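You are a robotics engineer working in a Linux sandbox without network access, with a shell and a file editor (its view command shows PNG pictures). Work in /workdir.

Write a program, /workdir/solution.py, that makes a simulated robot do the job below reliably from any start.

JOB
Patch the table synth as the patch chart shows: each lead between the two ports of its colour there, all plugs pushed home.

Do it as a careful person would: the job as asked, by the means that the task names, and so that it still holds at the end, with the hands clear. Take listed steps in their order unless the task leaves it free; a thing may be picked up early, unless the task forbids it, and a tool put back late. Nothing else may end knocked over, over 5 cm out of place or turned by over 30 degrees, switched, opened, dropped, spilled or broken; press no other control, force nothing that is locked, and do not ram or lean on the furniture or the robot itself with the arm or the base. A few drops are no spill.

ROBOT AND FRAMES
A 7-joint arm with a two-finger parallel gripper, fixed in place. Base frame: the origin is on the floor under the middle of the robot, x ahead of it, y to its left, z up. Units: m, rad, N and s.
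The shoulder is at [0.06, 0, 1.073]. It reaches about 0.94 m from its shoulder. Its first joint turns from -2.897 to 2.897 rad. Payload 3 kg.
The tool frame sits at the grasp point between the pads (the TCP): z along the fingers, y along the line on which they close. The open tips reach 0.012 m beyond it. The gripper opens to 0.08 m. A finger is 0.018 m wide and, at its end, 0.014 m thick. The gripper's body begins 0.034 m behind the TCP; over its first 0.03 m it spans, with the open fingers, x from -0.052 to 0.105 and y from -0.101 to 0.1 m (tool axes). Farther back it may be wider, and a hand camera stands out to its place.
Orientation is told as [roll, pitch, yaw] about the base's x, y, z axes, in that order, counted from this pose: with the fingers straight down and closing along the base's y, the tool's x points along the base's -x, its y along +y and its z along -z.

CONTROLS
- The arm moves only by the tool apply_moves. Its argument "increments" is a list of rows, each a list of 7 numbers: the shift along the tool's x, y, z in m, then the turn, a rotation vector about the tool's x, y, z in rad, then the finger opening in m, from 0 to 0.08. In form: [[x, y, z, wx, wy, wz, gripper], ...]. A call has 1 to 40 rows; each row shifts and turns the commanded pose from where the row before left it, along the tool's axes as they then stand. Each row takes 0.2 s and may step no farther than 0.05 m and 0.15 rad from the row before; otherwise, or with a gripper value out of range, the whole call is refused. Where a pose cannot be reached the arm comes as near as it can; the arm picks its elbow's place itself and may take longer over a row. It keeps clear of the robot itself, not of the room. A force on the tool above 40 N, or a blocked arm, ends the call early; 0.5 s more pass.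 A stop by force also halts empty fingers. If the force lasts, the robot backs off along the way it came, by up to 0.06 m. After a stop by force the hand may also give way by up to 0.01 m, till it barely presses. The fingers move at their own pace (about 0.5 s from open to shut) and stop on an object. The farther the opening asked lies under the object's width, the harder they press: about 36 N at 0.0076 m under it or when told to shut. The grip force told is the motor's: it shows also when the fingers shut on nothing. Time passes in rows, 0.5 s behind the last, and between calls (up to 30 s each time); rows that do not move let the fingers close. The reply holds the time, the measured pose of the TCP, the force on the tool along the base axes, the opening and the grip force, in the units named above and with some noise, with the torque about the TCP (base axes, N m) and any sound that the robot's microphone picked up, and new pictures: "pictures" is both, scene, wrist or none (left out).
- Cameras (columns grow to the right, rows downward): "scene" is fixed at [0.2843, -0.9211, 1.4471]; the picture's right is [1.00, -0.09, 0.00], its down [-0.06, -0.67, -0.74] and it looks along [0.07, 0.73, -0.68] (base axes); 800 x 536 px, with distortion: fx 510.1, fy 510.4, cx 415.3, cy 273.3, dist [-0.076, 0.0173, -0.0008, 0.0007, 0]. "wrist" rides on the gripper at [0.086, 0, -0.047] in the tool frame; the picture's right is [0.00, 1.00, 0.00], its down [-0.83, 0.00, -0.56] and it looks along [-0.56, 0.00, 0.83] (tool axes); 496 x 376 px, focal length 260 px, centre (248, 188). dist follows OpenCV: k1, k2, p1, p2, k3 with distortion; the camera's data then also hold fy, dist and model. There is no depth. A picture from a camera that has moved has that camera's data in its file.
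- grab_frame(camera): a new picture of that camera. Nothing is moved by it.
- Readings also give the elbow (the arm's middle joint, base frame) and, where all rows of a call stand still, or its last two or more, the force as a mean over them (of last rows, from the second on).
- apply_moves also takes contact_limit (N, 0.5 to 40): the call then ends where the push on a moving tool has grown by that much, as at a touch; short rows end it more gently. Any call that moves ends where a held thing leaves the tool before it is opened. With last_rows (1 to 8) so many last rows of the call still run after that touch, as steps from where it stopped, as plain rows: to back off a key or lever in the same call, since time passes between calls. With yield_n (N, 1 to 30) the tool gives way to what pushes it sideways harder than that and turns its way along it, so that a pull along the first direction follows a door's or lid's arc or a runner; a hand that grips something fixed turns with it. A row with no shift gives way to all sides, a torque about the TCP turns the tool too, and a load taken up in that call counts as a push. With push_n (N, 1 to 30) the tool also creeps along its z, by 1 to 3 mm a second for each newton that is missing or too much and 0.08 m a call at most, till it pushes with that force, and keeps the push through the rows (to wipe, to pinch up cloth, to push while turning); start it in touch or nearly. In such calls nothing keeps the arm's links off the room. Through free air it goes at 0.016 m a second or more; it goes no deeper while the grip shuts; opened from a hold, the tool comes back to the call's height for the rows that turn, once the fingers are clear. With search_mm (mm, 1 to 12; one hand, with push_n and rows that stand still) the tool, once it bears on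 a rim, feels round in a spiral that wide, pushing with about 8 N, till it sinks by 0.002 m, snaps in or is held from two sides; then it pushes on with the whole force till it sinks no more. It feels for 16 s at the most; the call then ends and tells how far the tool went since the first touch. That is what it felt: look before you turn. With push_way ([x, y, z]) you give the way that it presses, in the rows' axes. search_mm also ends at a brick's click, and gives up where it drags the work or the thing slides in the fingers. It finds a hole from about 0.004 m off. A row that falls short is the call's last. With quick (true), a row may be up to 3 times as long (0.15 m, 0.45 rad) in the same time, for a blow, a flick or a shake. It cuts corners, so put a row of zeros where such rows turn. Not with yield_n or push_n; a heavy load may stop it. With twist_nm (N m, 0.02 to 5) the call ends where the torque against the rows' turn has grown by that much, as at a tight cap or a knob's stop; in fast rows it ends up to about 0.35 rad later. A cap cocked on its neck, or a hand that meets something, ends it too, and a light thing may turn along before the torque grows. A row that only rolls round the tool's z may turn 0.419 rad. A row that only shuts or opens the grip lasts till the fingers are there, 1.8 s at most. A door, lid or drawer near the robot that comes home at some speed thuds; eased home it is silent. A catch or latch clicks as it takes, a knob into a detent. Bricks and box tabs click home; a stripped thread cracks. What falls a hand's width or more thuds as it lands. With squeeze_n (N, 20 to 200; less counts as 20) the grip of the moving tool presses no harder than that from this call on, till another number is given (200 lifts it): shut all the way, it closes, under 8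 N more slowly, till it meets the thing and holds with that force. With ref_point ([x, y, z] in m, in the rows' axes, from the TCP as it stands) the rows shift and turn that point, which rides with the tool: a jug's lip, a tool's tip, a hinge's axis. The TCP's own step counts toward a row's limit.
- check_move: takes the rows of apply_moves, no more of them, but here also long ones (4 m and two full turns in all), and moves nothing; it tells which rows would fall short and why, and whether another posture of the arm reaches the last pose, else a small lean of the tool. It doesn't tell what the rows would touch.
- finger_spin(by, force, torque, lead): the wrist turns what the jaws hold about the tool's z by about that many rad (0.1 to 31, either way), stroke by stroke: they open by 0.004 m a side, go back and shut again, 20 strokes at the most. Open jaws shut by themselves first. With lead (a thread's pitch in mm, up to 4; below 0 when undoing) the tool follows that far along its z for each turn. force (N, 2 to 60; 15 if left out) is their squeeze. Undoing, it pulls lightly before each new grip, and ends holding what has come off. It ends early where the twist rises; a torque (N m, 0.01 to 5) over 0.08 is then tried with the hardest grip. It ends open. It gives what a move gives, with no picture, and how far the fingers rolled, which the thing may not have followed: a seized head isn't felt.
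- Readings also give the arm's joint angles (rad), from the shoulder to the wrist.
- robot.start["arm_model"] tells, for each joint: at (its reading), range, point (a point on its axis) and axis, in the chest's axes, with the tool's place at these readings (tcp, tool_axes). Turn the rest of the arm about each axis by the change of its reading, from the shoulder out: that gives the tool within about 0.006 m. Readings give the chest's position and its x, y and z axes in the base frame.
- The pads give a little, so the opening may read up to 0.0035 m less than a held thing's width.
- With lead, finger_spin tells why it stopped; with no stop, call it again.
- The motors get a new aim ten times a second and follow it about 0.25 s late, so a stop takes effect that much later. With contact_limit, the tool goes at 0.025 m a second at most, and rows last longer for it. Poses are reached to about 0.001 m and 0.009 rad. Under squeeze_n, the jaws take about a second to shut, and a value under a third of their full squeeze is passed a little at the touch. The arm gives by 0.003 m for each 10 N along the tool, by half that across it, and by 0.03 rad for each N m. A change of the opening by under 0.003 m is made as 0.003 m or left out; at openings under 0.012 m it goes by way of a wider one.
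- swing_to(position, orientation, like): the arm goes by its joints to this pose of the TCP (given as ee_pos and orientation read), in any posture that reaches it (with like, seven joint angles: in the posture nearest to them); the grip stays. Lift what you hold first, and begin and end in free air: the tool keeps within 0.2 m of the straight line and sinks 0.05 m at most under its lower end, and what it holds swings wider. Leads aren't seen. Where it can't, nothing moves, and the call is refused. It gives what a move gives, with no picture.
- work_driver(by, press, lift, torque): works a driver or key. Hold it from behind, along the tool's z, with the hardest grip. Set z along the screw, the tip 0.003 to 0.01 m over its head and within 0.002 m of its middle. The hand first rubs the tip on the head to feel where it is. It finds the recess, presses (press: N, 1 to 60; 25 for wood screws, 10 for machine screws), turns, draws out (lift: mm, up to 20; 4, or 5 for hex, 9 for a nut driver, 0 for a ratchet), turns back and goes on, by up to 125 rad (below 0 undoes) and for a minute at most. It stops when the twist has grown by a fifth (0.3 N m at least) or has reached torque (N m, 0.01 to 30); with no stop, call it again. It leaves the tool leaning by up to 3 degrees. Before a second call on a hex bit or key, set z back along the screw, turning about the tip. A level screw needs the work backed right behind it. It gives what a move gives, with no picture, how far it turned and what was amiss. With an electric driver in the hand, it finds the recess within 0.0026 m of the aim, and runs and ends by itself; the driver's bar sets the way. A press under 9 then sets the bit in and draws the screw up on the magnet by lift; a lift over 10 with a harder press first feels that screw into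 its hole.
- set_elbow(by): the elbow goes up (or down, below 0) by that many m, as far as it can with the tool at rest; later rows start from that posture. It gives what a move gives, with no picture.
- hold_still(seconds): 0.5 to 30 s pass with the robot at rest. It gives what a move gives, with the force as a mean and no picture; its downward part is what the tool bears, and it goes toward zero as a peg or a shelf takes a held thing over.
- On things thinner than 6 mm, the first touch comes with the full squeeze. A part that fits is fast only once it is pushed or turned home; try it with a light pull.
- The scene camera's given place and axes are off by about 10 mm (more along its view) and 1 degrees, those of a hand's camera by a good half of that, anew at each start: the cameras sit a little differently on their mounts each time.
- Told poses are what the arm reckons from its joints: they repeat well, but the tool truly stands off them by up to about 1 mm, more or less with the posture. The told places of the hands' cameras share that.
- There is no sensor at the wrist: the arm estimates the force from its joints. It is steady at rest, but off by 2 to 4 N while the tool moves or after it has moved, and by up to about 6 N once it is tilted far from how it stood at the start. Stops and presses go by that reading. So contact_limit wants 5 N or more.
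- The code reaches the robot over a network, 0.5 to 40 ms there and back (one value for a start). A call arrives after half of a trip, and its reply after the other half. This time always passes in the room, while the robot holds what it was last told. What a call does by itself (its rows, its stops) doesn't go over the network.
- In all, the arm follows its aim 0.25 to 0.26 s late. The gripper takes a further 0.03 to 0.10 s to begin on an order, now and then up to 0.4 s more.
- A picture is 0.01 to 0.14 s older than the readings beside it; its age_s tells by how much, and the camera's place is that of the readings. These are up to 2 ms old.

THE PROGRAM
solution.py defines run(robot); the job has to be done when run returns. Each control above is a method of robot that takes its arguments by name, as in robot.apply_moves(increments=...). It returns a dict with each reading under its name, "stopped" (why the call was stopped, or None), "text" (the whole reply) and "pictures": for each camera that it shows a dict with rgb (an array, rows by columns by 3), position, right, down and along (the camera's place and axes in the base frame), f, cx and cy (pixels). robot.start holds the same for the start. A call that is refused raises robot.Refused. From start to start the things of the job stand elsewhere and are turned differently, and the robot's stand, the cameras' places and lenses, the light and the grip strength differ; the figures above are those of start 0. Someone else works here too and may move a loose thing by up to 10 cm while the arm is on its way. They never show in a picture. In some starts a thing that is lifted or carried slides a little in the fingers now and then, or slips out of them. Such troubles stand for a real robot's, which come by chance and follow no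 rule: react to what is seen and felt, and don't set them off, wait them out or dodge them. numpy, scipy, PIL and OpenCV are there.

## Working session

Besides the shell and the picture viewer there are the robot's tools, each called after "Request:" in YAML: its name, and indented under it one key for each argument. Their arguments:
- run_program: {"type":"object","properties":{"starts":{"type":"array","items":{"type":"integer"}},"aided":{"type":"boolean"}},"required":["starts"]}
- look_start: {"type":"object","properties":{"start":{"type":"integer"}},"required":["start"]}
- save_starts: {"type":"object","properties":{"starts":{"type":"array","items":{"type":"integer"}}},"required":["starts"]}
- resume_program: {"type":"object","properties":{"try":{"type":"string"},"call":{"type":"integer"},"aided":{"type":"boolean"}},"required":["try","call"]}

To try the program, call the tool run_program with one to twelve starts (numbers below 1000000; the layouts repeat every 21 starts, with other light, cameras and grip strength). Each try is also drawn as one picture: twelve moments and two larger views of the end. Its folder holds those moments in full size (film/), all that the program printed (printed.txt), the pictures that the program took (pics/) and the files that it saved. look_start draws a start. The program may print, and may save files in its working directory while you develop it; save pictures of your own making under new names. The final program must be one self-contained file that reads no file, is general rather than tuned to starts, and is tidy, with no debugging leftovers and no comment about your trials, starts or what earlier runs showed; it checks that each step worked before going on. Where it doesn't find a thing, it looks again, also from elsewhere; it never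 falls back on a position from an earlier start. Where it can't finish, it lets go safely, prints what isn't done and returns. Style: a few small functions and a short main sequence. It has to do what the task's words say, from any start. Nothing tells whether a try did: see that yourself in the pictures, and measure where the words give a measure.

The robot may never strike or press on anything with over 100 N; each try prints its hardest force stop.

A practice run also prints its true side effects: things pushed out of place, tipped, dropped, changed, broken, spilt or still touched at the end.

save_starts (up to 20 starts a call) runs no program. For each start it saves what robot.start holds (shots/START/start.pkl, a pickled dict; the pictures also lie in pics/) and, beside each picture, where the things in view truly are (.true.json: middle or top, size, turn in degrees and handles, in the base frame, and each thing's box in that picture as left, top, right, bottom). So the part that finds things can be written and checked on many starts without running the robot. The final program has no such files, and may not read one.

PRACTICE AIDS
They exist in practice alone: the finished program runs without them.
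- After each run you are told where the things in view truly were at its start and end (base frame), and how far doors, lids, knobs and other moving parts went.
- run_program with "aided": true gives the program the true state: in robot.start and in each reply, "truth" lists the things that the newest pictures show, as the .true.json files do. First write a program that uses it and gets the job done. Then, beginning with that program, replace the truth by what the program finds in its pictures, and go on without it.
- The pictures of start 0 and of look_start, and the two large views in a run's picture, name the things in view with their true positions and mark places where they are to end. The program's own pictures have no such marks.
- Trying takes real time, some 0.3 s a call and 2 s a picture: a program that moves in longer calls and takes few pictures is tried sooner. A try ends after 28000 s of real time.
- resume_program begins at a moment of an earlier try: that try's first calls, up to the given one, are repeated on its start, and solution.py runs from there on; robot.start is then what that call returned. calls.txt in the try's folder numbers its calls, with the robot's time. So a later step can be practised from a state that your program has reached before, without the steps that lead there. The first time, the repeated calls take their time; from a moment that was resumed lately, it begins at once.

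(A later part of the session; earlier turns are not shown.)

```bash
cd /workdir && wc -l src/*.py && cat src/e_job.py
```

```text
  146 src/a_geo.py
  195 src/b_see.py
  108 src/c_plug.py
  145 src/d_arm.py
  524 src/e_job.py
   68 src/z_dbg.py
 1186 total
# ---------------------------------------------------------------- the job

class Job:
    def __init__(self, robot):
        self.arm = Arm(robot)
        self.panel = self.chart = self.white = None
        self.patch = {}           # colour: its two ports
        self.seated = []          # the ports that hold their plugs
        self.loose = {}           # colour: its loose plugs as last seen
        self.lanes = None         # where on the table plugs lay at first, in the panel's frame
        self.missed = []          # poses in which a grasp failed

    @property
    def table(self):
        return self.panel.origin[2] - SYNTH_HEIGHT

    def hole(self, port):
        return self.panel.out(GRID[PORTS.index(port)] * PORT_PITCH)

    # ---- keeping clear

    def distance(self, points):
        """How far points are from the synth, its knobs, the seated plugs and the chart."""
        boxes = [(self.panel, [-0.07, -END_WALL, -0.1], [0.13, END_WALL, 0]),
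                 (self.panel, [0.099, -0.133, 0], [0.123, 0.133, 0.014]),
                 (self.chart, [-0.01, -0.22, -0.15], [0.31, 0.22, 0.004])]
        boxes += [(level(self.hole(port)), [-0.007, -0.007, 0], [0.007, 0.007, 0.047]) for port in self.seated]
        gaps = [np.maximum(low - local, local - high).max(-1) for frame, low, high in boxes for local in [frame.into(points)]]
        return np.min(gaps, 0)

    def clearance(self, pose, opening):
        """The room round the hand; the fingers may come a little closer than its other parts."""
        hand, tips = tool(pose).out(HAND), tool(pose).out(fingers(opening))
        return min(self.distance(hand).min(), hand[:, 2].min() - self.table, self.distance(tips).min() + 0.003)

    def route(self, goal):
        """Poses that lead up, across and down to the goal, as low as is safe."""
        start = self.arm.pose
        for height in self.table + np.array([0.21, 0.26, 0.31, 0.37]):
            ends = [raised(pose, max(height - pose[2], 0)) for pose in (start, goal)]
            across = [within_reach(pose) for pose in np.linspace(*ends, int(length((goal - start)[:2]) / 0.1) + 2)]
            if self.chart is None or all(self.clearance(pose, OPEN) > 0.015 for pose in np.linspace(across[:-1], across[1:], 4)[1:-1].reshape(-1, 6)):
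                break
        return across + [goal]

    def travel(self, goal, slack=0.02):
        if not self.arm.go(*self.route(goal), step=0.025 if self.arm.opening == SHUT else 0.045):
            raise Trouble("the arm was stopped on its way")
        if not self.arm.arrived(goal, slack):
            raise Trouble("the arm falls short of a pose")

    # ---- looking

    def find_synth(self):
        """Finds the panel, and measures the hand camera's mounting error on its rings."""
        arm, free = self.arm, len(PORTS) - len(self.seated)
        arm.go(within_reach(np.r_[arm.pose[:2], 1.12, 0, 0, arm.pose[5]]))
        for radius, angle in product((0.47, 0.56, 0.4), np.radians([10, 45, -25, 75, -55])):
            arm.go(looking(heading(angle) * radius + 0.775 * UP, 0.45, angle, 0.5))
            view = arm.look()
            grid = find_port_grid(view, 0.775, 0.75 * free)
            if grid:
                break
        else:
            raise Trouble("the synth is not in sight")
        slack = np.r_[[0.1] * 4, [0.03] * 3, [0.04] * 3]
        shots = [(view.picture, ring_pixels(view, grid, 0.006))]
        panel, mount = fit_panel(shots, level(grid.origin, grid.yaw), arm.mount, slack)
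        for yaw, pitch in ((-1.3, 0.2), (0, 0), (1.4, 0.5)):
            arm.go(looking(panel.origin, 0.24, panel.yaw + yaw, pitch))
            view = View(arm.look().picture, mount)
            shots.append((view.picture, ring_pixels(view, panel, 0.02)))
            panel, mount = fit_panel(shots, panel, mount, slack)
        if min(len(rings) for _, rings in shots) < max(0.5 * free, 4):
            raise Trouble("the ports do not show clearly")
        self.panel, arm.mount, self.white = panel, mount, paper_white(view, panel)

    def read_chart(self):
        target, yaw = self.panel.out([0.3, 0, 0.09]), self.panel.yaw
        for distance, aside in ((0.4, 0), (0.34, 0), (0.38, 0.12), (0.38, -0.12), (0.3, 0)):
            self.arm.go(looking(target + self.panel.axes[:, 1] * aside, distance, yaw, -0.1))
            view = self.arm.look()
            fit, chart = find_chart(view, self.panel)
            patch, clearness = read_patch(view, chart)
            if fit > 0.4 and clearness > 0.4 and patch == self.patch:
                self.chart = chart
                return
            if fit > 0.3:
                target, yaw, self.patch = chart.out([CHART_RISE, 0, 0]), chart.yaw, patch
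        raise Trouble("the chart cannot be read")

    def check_panel(self, view, share):
        """Tells whether this share of the free ports in view show where they should; then updates the panel's place."""
        rings = ring_pixels(view, self.panel, 0.005)
        free = [number for number, port in enumerate(PORTS) if port not in self.seated]
        in_view = (abs(view.pixel(self.panel.out(GRID[free] * PORT_PITCH)) - [248, 138]) < [236, 126]).all(1)
        if not rings or len(rings.keys() & free) < share * in_view.sum():
            return False
        slack = np.r_[0.01, 0.01, 0, 0.003, np.zeros(6)]
        self.panel, _ = fit_panel([(view.picture, rings)], self.panel, self.arm.mount, slack)
        return True

    def check_ports(self):
        """Makes sure that no port has lost its plug: an empty one shows its dark hole."""
        for view in self.survey(self.panel.origin, self.panel.yaw, 0.3, ((-0.04, 0.45), (0.04, 0.2))):
            for number, middle in ring_pixels(view, self.panel, 0.003).items():
                _, saturation, brightness = tint(cv2.getRectSubPix(view.rgb, (1, 1), tuple(middle)), self.white)
                if PORTS[number] in self.seated and brightness < -1.5 and saturation < 0.45:
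                    self.seated.remove(PORTS[number])

    def outward(self, side):
        return self.panel.yaw + side * np.pi / 2

    def survey(self, spot, yaw, distance=0.3, stands=((-0.06, 0.55), (0.06, 0.55))):
        """Views of a place on the table, from stands given as a shift sideways and a pitch."""
        self.arm.opening, views = OPEN, []
        for aside, pitch in stands:
            pose = looking(np.r_[spot[:2], self.table] + aside * heading(yaw + np.pi / 2), distance, yaw, pitch)
            while self.clearance(pose, OPEN) < 0.025:
                pose = within_reach(raised(pose, 0.02))
            self.travel(pose, 0.15)
            views.append(self.arm.look())
        return views

    def sights(self, colour, views):
        return [(view, likeness(view.rgb, self.white, colour)) for view in views]

    def may_lie(self, colour, point):
        """Whether a loose plug of this lead can be at this point."""
        gaps = {port: length(point - self.hole(port) - 0.017 * UP) for port in self.seated}
        return (self.distance(point) > 0 and point[2] > self.table - 0.005 and length(point - self.panel.origin) < 0.55
                and all(0.02 < gap < (CORD_LENGTH + 0.05 if port in self.patch[colour] else 1) for port, gap in gaps.items()))

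    def loose_plugs(self, colour, views):
        found = [fit for fit in find_plugs(self.sights(colour, views), self.table) if self.may_lie(colour, fit[1][:3])]
        return [(score, plug) for score, plug in found[:len(self.free_ports(colour))] if score > 0.75 * found[0][0]]

    def find_leads(self, colours):
        """Looks at the table on both sides of the synth and notes where these leads' loose plugs lie."""
        found = {colour: [] for colour in colours}
        for side in (1, -1):
            views = self.survey(self.panel.out([0.03, side * 0.26, 0]), self.outward(side), 0.36)
            for colour in colours:
                found[colour] = max(found[colour], self.loose_plugs(colour, views), key=lambda fits: sum(score - 0.4 for score, _ in fits))
        self.loose.update({colour: [plug for _, plug in found[colour]] for colour in colours})

    def free_ports(self, colour):
        return [port for port in self.patch[colour] if port not in self.seated]

    def locate(self, colour):
        """The lead's loose plugs and the views that show them: where they were last, else anywhere."""
        for again in (False, True):
            if again or not self.loose[colour]:
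                self.find_leads([colour])
            for plug in self.loose[colour][:1]:
                views = self.survey(plug[:3], plug[3] + np.pi)
                self.loose[colour] = [plug for _, plug in self.loose_plugs(colour, views)]
                if self.loose[colour]:
                    return self.loose[colour], views
        raise Awkward("no loose plug is in sight")

    # ---- taking hold

    def clutter(self, views):
        """A function that tells how much of the loose leads shows where the fingers would come down."""
        colours = [colour for colour in self.patch if colour != "white" or self.free_ports(colour)]
        shown = [(view, np.max([likeness(view.rgb, self.white, colour) for colour in colours], 0)) for view in views]

        def under(pose, opening):
            tips = np.array(list(product(np.linspace(-0.009, 0.009, 7), both(*opening / 2 + np.linspace(0.001, 0.015, 7)), [0.005])))
            return np.min([view.sample(like, tool(pose).out(tips)[None]) for view, like in shown], 0).mean()
        return under

    def best_grasp(self, grasps, views, crowded):
        """The reachable one of (cost, pose, opening, ...) that costs least, with clutter and lack of room counted in."""
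        under, rated = self.clutter(views), []
        for cost, pose, opening, *rest in sorted(grasps, key=lambda grasp: grasp[0]):
            if len(rated) > 9 and cost > rated[9][0]:
                break
            shifted = [(under(other, opening) + 5 * abs(aside), other) for aside in (0, -0.0025, 0.0025)
                       for other in [pose + np.r_[aside * tool(pose).axes[:, 1], 0, 0, 0]]]
            crowding, pose = min(shifted, key=lambda choice: choice[0])
            room = self.clearance(pose, opening)
            cost += 14 * crowding + ramp(room, 0.014, 0.004) + sum(2 * ramp(length((pose - other)[:3]), 0.02, 0) for other in self.missed)
            cost += 4 * ramp(abs(pose[5] - easy_yaw(pose[5], pose[:3])), 0.25, 0.65) + 2 * ramp(abs(stretch(pose) - 0.475), 0.2, 0.245)
            if room > 0.004 and crowding < crowded:
                rated = sorted(rated + [(cost, pose, opening, *rest)], key=lambda grasp: grasp[0])
        for _, pose, *rest in rated[:16]:
            if self.arm.reaches(*self.route(pose)):
                return pose, *rest
        raise Awkward("there is no room for the fingers")

    def take(self, pose, sink=0.0):
        """Lowers the fingers to the pose, and by as much farther as they are free to sink, and shuts them gently."""
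        arm = self.arm
        if not arm.arrived(raised(pose, 0.08), 0.04):
            self.travel(within_reach(raised(pose, 0.08)))
        self.missed.append(pose)
        arm.settle(raised(pose, 0.08))
        if not (arm.feel(raised(pose, 0.008), 8) and arm.feel(raised(pose, -sink), 7, 0.002)):
            if arm.pose[2] - pose[2] > 0.005:
                raise Awkward("something lies in the fingers' way")
            arm.lift_off()
        arm.grip(SHUT, squeeze_n=20)

    def pick(self, colour):
        """Looks closely at a plug and takes it by its barrel; gives how it lies in the tool frame."""
        arm = self.arm
        plugs, views = self.locate(colour)
        pose, _, aimed, _ = self.best_grasp(plug_grasps(plugs), views, 0.13)
        arm.opening = 0.05
        self.travel(within_reach(raised(pose, 0.13) + np.r_[tool(pose).axes[:2, 1] * 0.05, 0, 0, 0, 0]))
        views = [arm.look()]
        arm.go(within_reach(raised(pose, 0.08)))
        views.append(arm.look())
        near = [plug for _, plug in self.loose_plugs(colour, views) if length(plug[:3] - aimed[:3]) < 0.02]
        if not near:
            raise Trouble("a plug is no longer where it was")
        pose, arm.opening, _, held = self.best_grasp(plug_grasps(near), views, 0.087)
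        self.take(pose)
        arm.rise(0.04, step=0.01)
        if not arm.holds_plug():
            raise Trouble("the fingers missed a plug")
        self.missed.pop()
        return held

    # ---- turning it upright

    def arc(self, x, side, point, way):
        """Poses that swing the hand over the pin's tip while that rests on an end wall, at this x of the panel."""
        inward, facing = -side * self.panel.axes[:, 1], np.sign(way[0])
        dip = np.arctan2(way[2], abs(way[0]))
        first, spot = np.clip(0.4, dip, dip + 0.25), self.panel.out([x, side * END_WALL, -0.012])
        poses = []
        for done in np.linspace(0, 1, 9):
            angle = first + (np.pi / 2 - first) * done
            place = spot - inward * (PIN_RADIUS * np.sin(angle) + TO_TIP * np.cos(angle)) + UP * TO_TIP * np.sin(angle)
            held = point * [1 - done, 0, 1] - [CREEP * facing * done, 0, 0]
            poses.append(placing(held, place, bearing(-facing * inward), facing * (dip - first) * (1 - done)))
        return [poses[0] - np.r_[0.007 * inward, 0, 0, 0]] + poses

    def stand_up(self, point, way):
        """Turns the held plug in the fingers till it points along them; gives where its tip should then be."""
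        arm, here = self.arm, self.panel.into(self.arm.pose[:3])
        side, rated = np.sign(here[1]), []
        for x in np.arange(-0.055, 0.12, 0.007):
            poses = self.arc(x, side, point, way)
            room = min(self.clearance(pose, 0.014) for pose in poses[:6:2])
            if room > 0.004:
                rated.append((abs(x - here[0]) + 0.1 * ramp(room, 0.014, 0.004), poses))
        if not rated:
            raise Trouble("there is no room to turn a plug")
        poses = min(rated, key=lambda rating: rating[0])[1]
        self.travel(raised(poses[0], 0.07))
        if not arm.feel(poses[0], 8):
            raise Trouble("something is in the way at the synth's wall")
        arm.settle(poses[0])
        arm.go(*poses[1:], step=0.004)
        arm.go(arm.pose + np.r_[side * 0.003 * self.panel.axes[:, 1], 0, 0, 0], raised(arm.pose, 0.03), step=0.01)
        arm.grip(SHUT, squeeze_n=200)
        if not arm.holds_plug():
            raise Trouble("a plug slipped out")
        return np.array([-CREEP * np.sign(way[0]), 0, point[2] + TO_TIP])

    # ---- plugging it in

    def measure_tip(self, port, tip, yaw):
        """Finds the pin's tip in the tool frame: its z from a touch beside the port, its line of sight from pictures."""
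        arm, shots = self.arm, []

        def beside(height):
            return placing(tip + [0, 0.012, 0], self.hole(port) + height * UP, yaw)

        def look():
            shots.append((arm.look(), tool(arm.pose)))
            return self.check_panel(shots[-1][0], 0.5)

        self.travel(beside(0.1))
        if not look():
            raise Trouble("the ports are not where they were")
        arm.go(beside(0.016), step=0.012)
        if arm.feel(beside(-0.018), step=0.004):
            raise Trouble("a plug does not stand in the fingers")
        tip = np.array([tip[0], 0, arm.pose[2] - self.panel.origin[2]])
        for height in (0.045, 0.016):
            arm.go(beside(height), step=0.012)
            look()
        clearness, y, end = find_pin(shots, tip[0], tip[2] + 0.0016)
        eye = shots[-1][1].into(shots[-1][0].camera.origin)
        ray = np.array([tip[0], y, end - 0.0016]) - eye
        found = eye + ray * (tip[2] - eye[2]) / ray[2]
        if not arm.holds_plug() or abs(found[0] - tip[0]) > 0.018 and clearness > 0.3:
            raise Trouble("a plug does not stand in the fingers")
        return found if clearness > 0.3 else tip

    def sweep(self, port, tip, yaw, radius):
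        """Leads the pin round the port just over the panel, so that no cord stays under the plug's shoulder."""
        offsets = [*(radius * heading(np.linspace(0.5, 2.5, 9) * np.pi)), np.zeros(3)]
        self.arm.go(*(placing(tip + offset, self.hole(port) + 0.0025 * UP, yaw) for offset in offsets), step=0.01)

    def depth(self, tip):
        return self.panel.origin[2] - tool(self.arm.pose).out(tip)[2]

    def enter(self, port, tip, yaw, pitch):
        """Sets the pin into the port, feeling round it where the first try meets the panel; tells whether it is in."""
        arm = self.arm
        for aside in [(0, 0), (0.0025, 0), (-0.0025, 0), (0, 0.002), (0, -0.002)]:
            arm.settle(placing(tip + [*aside, 0], self.hole(port) + 0.006 * UP, yaw, pitch))
            arm.rise(-0.024, step=0.004, contact_limit=6)
            if self.depth(tip) < 0.004:
                arm.press(10)
            if self.depth(tip) > 0.004:
                return True
            arm.rise(0.01)

    def push_home(self, port, tip):
        """Works the pin down its port, rocking it where it wedges, and pushes till it snaps in."""
        arm, hole = self.arm, self.hole(port)
        roll, pitch, yaw = arm.pose[3:]
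        leans = [(0.08, 0), (-0.08, 0), (0.17, 0), (-0.17, 0), (0, 0.05), (0, -0.05), (0, 0)]
        while arm.holds_plug() and leans and self.depth(tip) < 0.015:
            if not arm.press(14) and arm.holds_plug():
                arm.press(14, placing(tool(arm.pose).into(hole), hole, yaw, *np.add((pitch, roll), leans.pop(0))))
        idle = 0
        while arm.holds_plug() and not arm.snapped and idle < 4 and 0.015 <= self.depth(tip) < 0.038:
            before = self.depth(tip)
            arm.press(29)
            if idle and not arm.snapped:
                arm.rise(-0.0025)
            idle += self.depth(tip) - before < 0.001
        arm.ease()

    def pull_out(self, port, tip):
        """Draws a plug out of its port; tells whether it came, and else pushes it back."""
        arm = self.arm
        for force in (14, 14, 18, 18, 22, 22, 26, 26, 26, 26):
            arm.press(-force)
            if self.depth(tip) < 0.003:
                break
        if self.depth(tip) < 0.003 and arm.reading["force"][2] > -9:
            return True
        self.push_home(port, tip)

    def regrip(self, port):
        """Takes hold of a plug that has left the fingers and stands in its port; gives about where its tip is."""
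        arm = self.arm
        pose = placing(np.zeros(3), self.hole(port) + 0.044 * UP, arm.pose[5])
        arm.grip(EASED)
        arm.go(np.r_[arm.pose[:2], pose[2] + 0.035, arm.pose[3:]], raised(pose, 0.035), step=0.01)
        arm.feel(pose, 8)
        arm.grip(SHUT)
        if not arm.holds_plug():
            raise Trouble("a plug slipped out")
        return np.array([0, 0, 0.056])

    def plug_in(self, port, expected):
        """Plugs the upright plug in. It is home once it snaps or withstands a pull, which else draws it out again."""
        arm = self.arm
        arm.snapped, yaw = False, easy_yaw(arm.pose[5], self.hole(port))
        for radius in (0.011, 0.02, 0.026, 0.026):
            tip = self.measure_tip(port, expected, yaw)
            self.sweep(port, tip, yaw, radius)
            if not self.enter(port, tip, yaw, np.clip((expected[0] - tip[0]) / tip[2], -0.15, 0.15)):
                continue
            self.push_home(port, tip)
            if not arm.snapped and not arm.holds_plug():
                tip = expected = self.regrip(port)
                self.push_home(port, tip)
            if arm.snapped or not self.pull_out(port, tip):
                self.seated.append(port)
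                arm.grip(EASED)
                arm.rise(0.08)
                return
        raise Trouble("a plug does not go home")

    # ---- laying leads on the table

    def side_of(self, point):
        return np.sign(self.panel.into(point[:3])[1])

    def landing(self, ports, side, skip=None):
        """A rating, a port and the freest place within a cord's reach of it to lay a plug that comes from this side."""
        others = np.array([plug[:3] - heading(plug[3]) * back for colour, plugs in self.loose.items() if colour != skip
                           for plug in plugs for back in np.arange(-0.05, 0.2, 0.01)] + [np.zeros(3)])
        rated = []
        for port, to, aside in product(ports, (1, -1), np.linspace(-0.6, 0.6, 19)):
            way, lanes = heading(self.outward(to) + aside), np.r_[self.lanes[self.lanes[:, 1] * to > 0, 0], -0.02, 0.08]
            spot = np.r_[self.hole(port)[:2], self.table] + LAID_OUT * way
            (x, y, _), radius = self.panel.into(spot), length((spot - SHOULDER)[:2])
            room = length(others[:, None] - spot - np.linspace(-0.03, 0.09, 7)[:, None] * way).min()
            faults = [0.1 * abs(x - lanes.mean()), 0.3 * max(radius - 0.66, 0.38 - radius, 0), max(radius - 0.71, 0), 0.015 * (to != side),
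                      2 * max(lanes.min() + 0.08 - x, x - lanes.max(), 0), 0.5 * max(to * y - END_WALL - 0.16, 0),
                      max(0.11 - self.distance(spot + 0.03 * UP), 0)]
            rated.append((min(room, 0.08) - sum(faults), port, spot))
        return max(rated, key=lambda rating: rating[0])

    def laying(self, port, spot, hang, yaw, pitch=0.0):
        """Poses that lift a plug, whose tip hangs so far under the fingers, and lay it on the spot, tail toward the port."""
        start, way = self.arm.pose, heading(bearing(spot - self.hole(port)))
        foot, side = spot + 0.065 * way, self.side_of(start)
        beside = side == self.side_of(spot) and abs(self.panel.into(start[:3])[1]) > END_WALL
        top = np.r_[start[:2], self.table + hang + (0.06 if beside else 0.19)]
        top += heading(self.outward(side)) * 0.1 * (hang == CORD_LENGTH)
        points = [*np.linspace(top, np.r_[foot[:2], top[2]], 4), foot + (hang + 0.03) * UP]
        points += [foot + 0.96 * hang * (UP * np.cos(angle) - way * np.sin(angle)) for angle in np.linspace(0.1, 1, 6)]
        shares = ramp(np.arange(len(points)), 0, 3)
        yaws = start[5] + shares * (hanging(foot, yaw)[5] - start[5])
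        return [pose for pose in map(hanging, points, yaws, shares * pitch) if self.clearance(pose, EASED) > 0.005]

    def lay_out(self, colour):
        """Lets the held lead's other plug down on a free place; gives the port for the held one."""
        arm = self.arm
        _, port, spot = self.landing(self.patch[colour], self.side_of(arm.pose), colour)
        yaw = bearing(spot - self.hole(port))
        poses = self.laying(port, spot, CORD_LENGTH, yaw)
        self.loose[colour] = [np.r_[spot, yaw, 0]]
        if not (arm.go(*poses[:5], step=0.03) and arm.go(poses[5], step=0.006) and arm.go(*poses[6:], step=0.02)):
            raise Trouble("a plug slipped out")
        return port

    def put_down(self, colour, hang=0.065):
        """Lays the plug that is in or under the fingers on a free place, never pulling its cord taut, and lets go."""
        arm, side, tugs = self.arm, self.side_of(self.arm.pose), 0
        if arm.opening == SHUT and arm.reading["gripper_width"] > 0.001:
            ports = [port for port in self.patch[colour] if port in self.seated] or [(1, 1) if side > 0 else (4, 1)]
            _, port, spot = self.landing(ports, side)
            outward = bearing(spot - self.hole(port))
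            self.loose[colour] = [np.r_[spot, outward, 0]]
            anchor, slack = self.hole(port) + 0.06 * UP, min(TETHER, CORD_LENGTH + 0.04 - hang) if port in self.seated else 1
            yaw, pitch = (outward + np.pi, 0.5) if arm.holds_plug() else (arm.pose[5], 0)
            for pose in self.laying(port, spot, hang, yaw, pitch):
                pose[:3] = anchor + (pose[:3] - anchor) * min(1, slack / length(pose[:3] - anchor))
                back = arm.pose - pose
                if tugs < 3 and self.clearance(pose, EASED) > 0.005 and not arm.go(pose, step=0.005, contact_limit=10, squeeze_n=20):
                    arm.go(arm.pose + back * 0.012 / max(length(back[:3]), 0.04), step=0.01)
                    slack, tugs = length(arm.pose[:3] - anchor), tugs + 1
        arm.grip(0.03)
        arm.feel(raised(arm.pose, 0.08), 10)

    def tow(self, colour):
        """Takes a lead by its cord, near a plug that cannot be grasped where it lies, and lays that plug elsewhere."""
        ends = [plug[:3] for plug in self.loose[colour]]
        middle = (ends + [self.hole(port) for port in self.patch[colour] if port in self.seated] + [self.panel.origin])[0]
        views = self.survey(middle, self.outward(self.side_of(middle)), 0.33, ((-0.07, 0.6), (0.07, 0.6), (0, 0.15)))
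        parts = [plug[:3] + heading(*plug[3:]) * ahead for plugs in self.loose.values() for plug in plugs for ahead in (-0.01, 0.01, 0.03)]
        pieces = [piece for piece in find_cord(self.sights(colour, views), middle, self.table)
                  if self.distance(piece[:3]) > 0 and all(length(piece[:3] - part) > 0.022 for part in parts)]
        ends = ends or sorted((piece[:3] for piece in pieces), key=lambda point: length(point - middle))[-1:]
        floors = [self.table + SYNTH_HEIGHT * (self.distance(np.r_[piece[:2], self.table]) < 0.015) for piece in pieces]
        pose, self.arm.opening, hang = self.best_grasp(cord_grasps(pieces, floors, ends), views, 1)
        self.take(pose, 0.005)
        if self.arm.reading["gripper_width"] < 0.001:
            raise Trouble("the fingers missed a cord")
        self.put_down(colour, hang)

    # ---- one plug after the other

    def readiness(self, colour):
        """Rates a half done lead highest, and the others by the room that their second plug would find."""
        if len(self.free_ports(colour)) == 1:
            return 1
        return self.landing(self.patch[colour], self.side_of(self.loose[colour][0]), colour)[0] if self.loose[colour] else -1

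    def patch_plug(self, colour):
        self.arm.unwind()
        tip = self.stand_up(*self.pick(colour))
        ports = self.free_ports(colour)
        self.plug_in(self.lay_out(colour) if len(ports) == 2 else ports[0], tip)
        if len(ports) == 1:
            self.loose[colour] = []

    def recover(self, colour):
        """Frees the hand, and makes sure of where the synth and the plugs are."""
        self.put_down(colour)
        if not self.check_panel(*self.survey(self.panel.origin, self.panel.yaw, 0.33, [(0, 0.4)]), 0.9):
            self.find_synth()
        self.check_ports()
        self.find_leads(list(filter(self.free_ports, self.patch)))

    def attempt(self, step, *colour):
        """Runs a step; gives its trouble, if there was any."""
        try:
            step(*colour)
        except (Trouble, self.arm.robot.Refused) as trouble:
            print(*colour, trouble, sep=": ")
            return trouble

    def look_round(self):
        self.find_synth()
        self.read_chart()
        self.find_leads(self.patch)
        self.lanes = self.panel.into(np.reshape([plug[:3] for plugs in self.loose.values() for plug in plugs], (-1, 3)))

    def patch_leads(self):
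        failures = dict.fromkeys(self.patch, 0)
        while waiting := [colour for colour in self.patch if self.free_ports(colour) and failures[colour] < 4]:
            colour = max(waiting, key=lambda colour: self.readiness(colour) - 0.02 * failures[colour])
            trouble = self.attempt(self.patch_plug, colour)
            if trouble:
                failures[colour] += 1
                self.attempt(self.recover, colour)
            if isinstance(trouble, Awkward):
                self.attempt(self.tow, colour)
                self.attempt(self.recover, colour)

    def missing(self):
        return [f"{colour} at column {column + 1}, row {row + 1}" for colour in self.patch for column, row in self.free_ports(colour)]

    def withdraw(self):
        self.arm.grip(OPEN)
        self.arm.go(within_reach(np.r_[self.arm.pose[:2], 1.1, 0, 0, self.arm.pose[5]]))


def run(robot):
    job = Job(robot)
    if job.attempt(job.look_round) and job.attempt(job.look_round):
        print("Not done: no lead is patched.")
    else:
        for _ in range(2):
            if job.missing():
                job.patch_leads()
                job.attempt(job.check_ports)
        print("Not done: " + "; ".join(job.missing()) if job.missing() else "All plugs are home.")
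    job.attempt(job.withdraw)
```

```bash
cd /workdir && cat src/a_geo.py src/d_arm.py src/z_dbg.py
```

```text
"""Patches the table synth as its chart shows.

Each plug is picked off the table, turned upright in the fingers against the synth's end wall and pushed
into its port till it snaps. A pose is [x, y, z, roll, pitch, yaw]; the panel's x points away from the
robot, its y to the left.
"""
from itertools import product

import cv2
import numpy as np
from scipy.optimize import least_squares, linear_sum_assignment
from scipy.spatial.transform import Rotation

UP = np.array([0.0, 0.0, 1.0])
RANDOM = np.random.default_rng(0)

PORTS = list(product(range(6), range(3)))                     # column from the left, row from the back
GRID = np.array([[1 - row, 2.5 - column, 0] for column, row in PORTS])
PORT_PITCH, SYNTH_HEIGHT, END_WALL = 0.048, 0.045, 0.160
CHART_PITCH, CHART_RISE, CHART_LEAN = 0.045, 0.1545, np.radians(60)
CORD_LENGTH, BARREL_RADIUS, PIN_RADIUS = 0.36, 0.007, 0.00315
HUES = {"red": (-3, 22), "orange": (-54, 16), "yellow": (-86, 13),
        "green": (-140, 32), "blue": (127, 28), "purple": (60, 28)}      # middle and half width, degrees
BACK, TO_TIP = 0.004, 0.051                                   # from the grasp to the barrel's middle and the pin's tip
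CREEP = 0.0059                                                # how far a plug creeps in the fingers as it is turned
LAID_OUT, TETHER = 0.245, 0.265                               # from a lead's first port to its other plug: laid, at most
SHOULDER, WRIST_MIDDLE = np.array([0.06, 0, 1.073]), 0.78     # the wrist turns 2.86 rad either way from its middle
OPEN, EASED, SHUT = 0.08, 0.023, 0.0                          # finger openings


class Trouble(Exception):
    """A step did not work out."""


class Awkward(Trouble):
    """A plug cannot be taken where it lies."""


# ---------------------------------------------------------------- geometry

class Frame:
    def __init__(self, origin, axes):
        self.origin, self.axes = np.asarray(origin, float), axes
        self.yaw = np.arctan2(axes[1, 0], axes[0, 0])

    def out(self, local):
        return self.origin + np.asarray(local) @ self.axes.T

    def into(self, world):
        return (np.asarray(world) - self.origin) @ self.axes


def turn(vector):
    return Rotation.from_rotvec(vector).as_matrix()


def level(origin, yaw=0.0):
    return Frame(origin, turn(yaw * UP))


def tool(pose):
    return Frame(pose[:3], Rotation.from_euler("xyz", pose[3:]).as_matrix() * [-1, 1, -1])


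def placing(local, point, yaw, pitch=0.0, roll=0.0):
    """The pose that brings a point of the tool frame to a point of the room, in the wrist's range of yaw."""
    middle = bearing(point - SHOULDER) + WRIST_MIDDLE
    angles = [roll, pitch, middle + wrap(yaw - middle)]
    return np.r_[point - tool(np.r_[0, 0, 0, angles]).out(local), angles]


def looking(point, distance, yaw, pitch):
    """The pose from which the hand camera shows a point clear of the fingers."""
    seen = np.array([0.086, 0, -0.047]) + distance * np.array([-0.5, 0, 0.866])
    return within_reach(placing(seen, point, easy_yaw(yaw, point), pitch))


def easy_yaw(yaw, point):
    """The nearest yaw that keeps the wrist well off its stops at this point."""
    middle = bearing(point - SHOULDER) + WRIST_MIDDLE
    return middle + np.clip(wrap(yaw - middle), -2.2, 2.2)


def stretch(pose):
    """How far the wrist is from the shoulder; the arm manages 0.21 to 0.72 m."""
    x, y, z = tool(pose).into(SHOULDER)
    return np.hypot(np.hypot(x, y) - 0.088, z + 0.207)


def within_reach(pose):
    """The pose, shifted toward or away from the robot till it is easy to reach."""
    away = np.r_[heading(bearing(pose[:3] - SHOULDER)), 0, 0, 0]
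    shifted = (pose + shift * away for shift in sorted(np.arange(-20, 13) * 0.01, key=abs))
    return next((pose for pose in shifted if 0.245 < stretch(pose) < 0.69), pose)


def hanging(point, yaw, pitch=0.0):
    """A pose that dangles a lead from a point; the fingers lean outward where that is far."""
    lean = 0.6 * ramp(stretch(np.r_[point, 0, 0, yaw]), 0.62, 0.76)
    aside = bearing(point - SHOULDER) - yaw
    pitch = min(pitch - lean * np.cos(aside), 0.7)
    return within_reach(placing(np.zeros(3), point, easy_yaw(yaw, point), pitch, lean * np.sin(aside)))


def raised(pose, by):
    return pose + np.r_[by * UP, 0, 0, 0]


def heading(azimuth, rise=0.0):
    return np.stack([np.cos(azimuth) * np.cos(rise), np.sin(azimuth) * np.cos(rise), np.sin(rise) + 0 * azimuth], -1)


def bearing(vector):
    return np.arctan2(vector[1], vector[0])


def wrap(angle):
    return (angle + np.pi) % (2 * np.pi) - np.pi


def length(vectors):
    return np.linalg.norm(vectors, axis=-1)


def ramp(x, low, high):
    return np.clip((x - low) / (high - low), 0, 1)


def both(*values):
    return np.r_[values, -np.array(values)]


def lattice(frame, half, step):
    u, v = (np.arange(-round(h / step), round(h / step) + 1) * step for h in half)
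    return frame.out(np.stack([*np.meshgrid(u, v, indexing="ij"), np.zeros((len(u), len(v)))], -1))


def climb(score, start, spread, rounds=12, tries=60):
    """Maximises score, which rates many rows of parameters at once, by shrinking random steps."""
    best = np.array(start, float)
    for k in range(rounds):
        near = best + RANDOM.normal(size=(tries, len(best))) * spread * 0.8 ** k * (np.arange(tries) > 0)[:, None]
        best = near[np.argsort(-score(near))[:5]].mean(0)
    return float(score(best[None])[0]), best


# ---------------------------------------------------------------- the arm

class Arm:
    def __init__(self, robot):
        self.robot, self.opening, self.mount, self.snapped = robot, OPEN, np.zeros(6), False
        self.note(robot.start)

    def note(self, reading):
        self.reading = reading
        self.snapped |= "snap" in str(reading.get("heard"))
        self.pose = placing(np.zeros(3), np.array(reading["ee_pos"]), *reading["orientation"][::-1])
        if reading is not self.robot.start:
            self.pose[5] = self.yaw + wrap(self.pose[5] - self.yaw)
        self.yaw = self.pose[5]
        return reading

    def rows(self, poses, step, swing=0.13):
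        rows, last = [], self.pose
        for pose in poses:
            count = int(max(length((pose - last)[:3]) / step, abs(pose - last)[3:].sum() / swing)) + 1
            frames = [tool(last + (pose - last) * k / count) for k in range(count + 1)]
            rows += [[*a.into(b.origin), *Rotation.from_matrix(a.axes.T @ b.axes).as_rotvec()] for a, b in zip(frames, frames[1:])]
            last = pose
        return rows

    def send(self, rows, **options):
        """Runs rows of six numbers; tells whether they ran to their end."""
        for first in range(0, len(rows), 40):
            increments = [[*map(float, row), self.opening] for row in rows[first:first + 40]]
            self.yaw -= sum(row[5] for row in increments)
            if self.note(self.robot.apply_moves(increments=increments, **options))["stopped"]:
                return False
        return True

    def go(self, *poses, step=0.04, **options):
        return self.send(self.rows(poses, step) + [[0] * 6], **options)

    def arrived(self, pose, slack):
        return length((pose - self.pose)[:3]) < slack and abs(pose - self.pose)[3:].max() < 20 * slack

    def settle(self, pose):
        for _ in range(3):
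            if not self.arrived(pose, 0.0006):
                self.go(pose)
        if not self.arrived(pose, 0.004):
            raise Trouble("the arm falls short of a pose")

    def unwind(self):
        """Undoes a twist of the upper arm against the shoulder, high up where the two turn about one axis."""
        joints, facing = list(self.reading["joint angles"]), bearing(self.pose[:3] - SHOULDER)
        if abs(joints[2]) > 0.9:
            pose = np.r_[SHOULDER + 0.56 * heading(facing) + 0.08 * UP, 0, 0, facing + WRIST_MIDDLE]
            self.go(within_reach(np.r_[self.pose[:2], pose[2:]]), pose)
            joints = self.reading["joint angles"]
            self.note(self.robot.swing_to(position=self.reading["ee_pos"], orientation=self.reading["orientation"],
                                          like=[float(facing), 0, 0, joints[3], 0, joints[5], -WRIST_MIDDLE]))

    def rise(self, by, step=0.02, **options):
        return self.go(raised(self.pose, by), step=step, **options)

    def feel(self, pose, force=6, step=0.005):
        """Goes slowly to the pose; tells whether it got there without a touch."""
        return self.go(pose, step=step, contact_limit=force)

    def press(self, force, *poses):
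        """Presses down (or pulls up) while going slowly to the poses, or else giving way sideways; tells whether it sank."""
        before, way = self.pose[2], -np.sign(force) * UP @ tool(self.pose).axes
        options = dict(push_n=abs(force), push_way=way.tolist(), **({} if poses else {"yield_n": 3}))
        self.send(self.rows(poses, 0.001) or [[0] * 6] * 5, **options)
        return before - self.pose[2] > 0.001

    def ease(self):
        """Stops pressing or pulling."""
        self.rise(0.0003 * self.reading["force"][2])

    def lift_off(self):
        """Rises just clear of what the fingers bear on, so that they do not scrape as they shut."""
        clear = self.pose[2] + 0.0005
        for _ in range(8):
            if self.pose[2] < clear:
                self.rise(0.0008)

    def reaches(self, *poses):
        rows = [[*map(float, row), self.opening] for row in self.rows(poses, 0.3, 0.8)]
        return "would fall short" not in self.robot.check_move(increments=rows)

    def grip(self, opening, **options):
        self.opening = opening
        self.send([[0] * 6] * 5, **options)

    def holds_plug(self):
        return self.opening == SHUT and 0.0108 < self.reading["gripper_width"] < 0.0152

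    def look(self):
        return View(self.robot.grab_frame(camera="wrist")["pictures"]["wrist"], self.mount)


def shell(low, high, spacing):
    """Points on the faces of a box."""
    points = np.array(list(product(*(np.linspace(a, b, int((b - a) / spacing) + 2) for a, b in zip(low, high)))))
    return points[((points == low) | (points == high)).any(1)]


HAND = np.vstack([shell([-0.032, -0.103, -0.13], [0.032, 0.103, -0.034], 0.01),      # body
                  shell([-0.052, -0.03, -0.085], [-0.032, 0.03, -0.042], 0.01),      # connector
                  shell([0.032, -0.018, -0.09], [0.11, 0.018, -0.043], 0.01),        # camera
                  shell([0.11, -0.018, -0.09], [0.124, 0.018, -0.055], 0.01),
                  shell([-0.055, -0.055, -0.3], [0.055, 0.055, -0.13], 0.03)])       # wrist
FINGER = shell([-0.009, 0, -0.034], [0.009, 0.014, 0.012], 0.007)
FINGER[:, 1] *= 1 + 0.85 * ramp(FINGER[:, 2], 0.006, -0.034)


def fingers(opening):
    one = FINGER + [0, opening / 2, 0]
    return np.vstack([one, one * [1, -1, 1]])


def standing(pose, opening, height):
    """The pose, raised or lowered till the fingers' lowest point is at this height."""
    return raised(pose, height - tool(pose).out(fingers(opening))[:, 2].min())


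def plug_grasps(plugs):
    """Ways to take plugs, as (cost, pose, opening, plug, (held point and pin's way in the tool frame))."""
    for plug, flip, pitch, roll, skew in product(plugs, (0, 1), (0.35, 0.17, 0, -0.17), (0, -0.1, 0.1), (0, *both(0.25, 0.5))):
        way, opening = heading(plug[3], plug[4]), EASED + 0.018 * abs(skew)
        point = plug[:3] - BACK * way
        pose = standing(placing(np.zeros(3), point, plug[3] + np.pi * (1 - flip) + skew, pitch, roll), opening, point[2] - BARREL_RADIUS + 0.0015)
        held_way = (way @ tool(pose).axes) * [1, 0, 1]
        dip = np.arctan2(held_way[2], abs(held_way[0]))
        if dip > -0.03:
            cost = flip + abs(dip - 0.35) + 4 * abs(roll) + 2.5 * abs(skew)
            yield cost, pose, opening, plug, (tool(pose).into(point) * [1, 0, 1], held_way / length(held_way))


def cord_grasps(pieces, floors, ends):
    """Ways to pinch a cord near one of its ends, as (cost, pose, opening, length that will hang)."""
    for (piece, floor), flip, pitch, roll in product(zip(pieces, floors), (0, 1), (0, 0.3, -0.3), (0, 0.3, -0.3)):
        gap = min(length(end - piece[:3]) for end in ends)
        pose = placing(np.zeros(3), piece[:3], piece[3] + np.pi * flip, pitch, roll)
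        if roll == 0 or piece[2] > floor + 0.02:
            cost = 15 * abs(gap - 0.055) + abs(piece[4]) + abs(pitch) + abs(roll)
            yield cost, standing(pose, 0.014, max(piece[2] - 0.008, floor + 0.0015)), 0.014, gap + 0.055




# ======== practice logging
import pickle as _pk, time as _tm, io as _io, contextlib as _cl
np.set_printoptions(precision=4, suppress=True, linewidth=200)
_log = open('log.txt', 'w'); _S = {'n': 0, 'job': None, 'tag': '', 'calls': 0, 'sum': []}
def L(*a): print(*a, file=_log, flush=True)
def _fmt(v):
    if isinstance(v, View): return 'V'
    if isinstance(v, Frame): return f'F({v.origin},{v.yaw:.4f})'
    if isinstance(v, (list, tuple)): return '[' + ', '.join(_fmt(x) for x in v) + ']'
    if isinstance(v, np.ndarray): return str(v) if v.size < 12 else 'arr'
    if isinstance(v, float): return f'{v:.4f}'
    return str(v)
def _wrap(owner, name, res=True):
    f = getattr(owner, name) if owner else globals()[name]
    def g(*a, **k):
        old = _S['tag']; _S['tag'] = name; t = _tm.process_time(); args = _fmt(a[1:] if owner else a)
        if owner: L(f'> {name} {args} call {_S["calls"]} t {_S["job"].arm.reading["clock"]} q {_S["job"].arm.reading["joint angles"]}')
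        try: r = f(*a, **k)
        except Trouble as e: L(f'! {name}: {e}'); raise
        finally: _S['tag'] = old
        if res and r is not None: L(f'< {name} {_fmt(r)} cpu {_tm.process_time() - t:.1f}')
        return r
    setattr(owner, name, g) if owner else globals().__setitem__(name, g)
for _n in _WRAP_JOB if '_WRAP_JOB' in globals() else 'patch_plug loose_plugs best_grasp pick stand_up measure_tip enter push_home put_down find_leads read_chart lay_out tow take locate pull_out press_again regrip recover check_ports find_synth'.split():
    if hasattr(Job, _n): _wrap(Job, _n)
for _n in ('find_pin', 'find_chart', 'read_patch'):
    if _n in globals(): _wrap(None, _n)
class _Robot:
    def __init__(s, r): s.r = r; s.start = r.start; s.Refused = r.Refused
    def __getattr__(s, n):
        f = getattr(s.r, n)
        def g(**k):
            o = f(**k); _S['calls'] += 1; job = _S['job']
            if n == 'grab_frame':
                _S['n'] += 1; d = dict(o['pictures'][k['camera']]); a = job.arm
                d.update(pose=a.pose, mount=a.mount, truth=o.get('truth'), white=job.white, seated=list(job.seated),
                         panel=job.panel and (job.panel.origin, job.panel.yaw), chart=job.chart and (job.chart.origin, job.chart.axes), colour=_S.get('colour'))
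                nm = f'{_S["n"]:03d}_{_S["tag"]}'; _pk.dump(d, open(nm + '.pkl', 'wb')); L('  pic', nm)
                for t in o.get('truth') or []:
                    if 'plug' in t['name'] and length(np.array(t['centre']) - a.pose[:3]) < 0.03: L('   truth in hand', t['name'], tool(a.pose).into(t['centre']), t.get('tilt'))
            elif n == 'check_move':
                if 'would fall short' in o: L('  short', str(o['would fall short'])[:150])
            elif 'out of reach' in o['text'] or n == 'swing_to':
                L('  reach', _S['calls'], n, o['joint angles'], o['text'][o['text'].find('out of reach'):][:150].split('\n')[0])
            elif o['stopped'] or o.get('heard') or 'push_n' in k or max(map(abs, o['force'])) > 5:
                L('  ', _S['calls'], {a: b for a, b in k.items() if a not in ('increments', 'push_way')}, o['ee_pos'], o['orientation'], 'F', o['force'], o['gripper_width'], o.get('heard', ''), str(o['stopped'])[:75])
            return o
        return g
_init = Job.__init__
def _init2(s, r): _S['job'] = s; _init(s, r)
Job.__init__ = _init2
_pp = Job.patch_plug
def _pp2(s, colour, *a): _S['colour'] = colour; return _pp(s, colour, *a)
Job.patch_plug = _pp2
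_ly = Job.laying
def _ly2(s, port, spot, *a): L('  landing', port, spot); return _ly(s, port, spot, *a)
Job.laying = _ly2
def dbg_look(job):
    job.arm.look()
def print(*a, **k):
    import builtins
    if 'file' not in k: builtins.print(*a, file=_log, flush=True); _S['sum'].append(' '.join(map(str, a)))
    else: builtins.print(*a, **k)
_run = run
def run(robot):
    _run(_Robot(robot)); _S['tag'] = 'end'; _S['job'].arm.look(); open('summary.txt', 'w').write('\n'.join(_S['sum']) + '\n')
```

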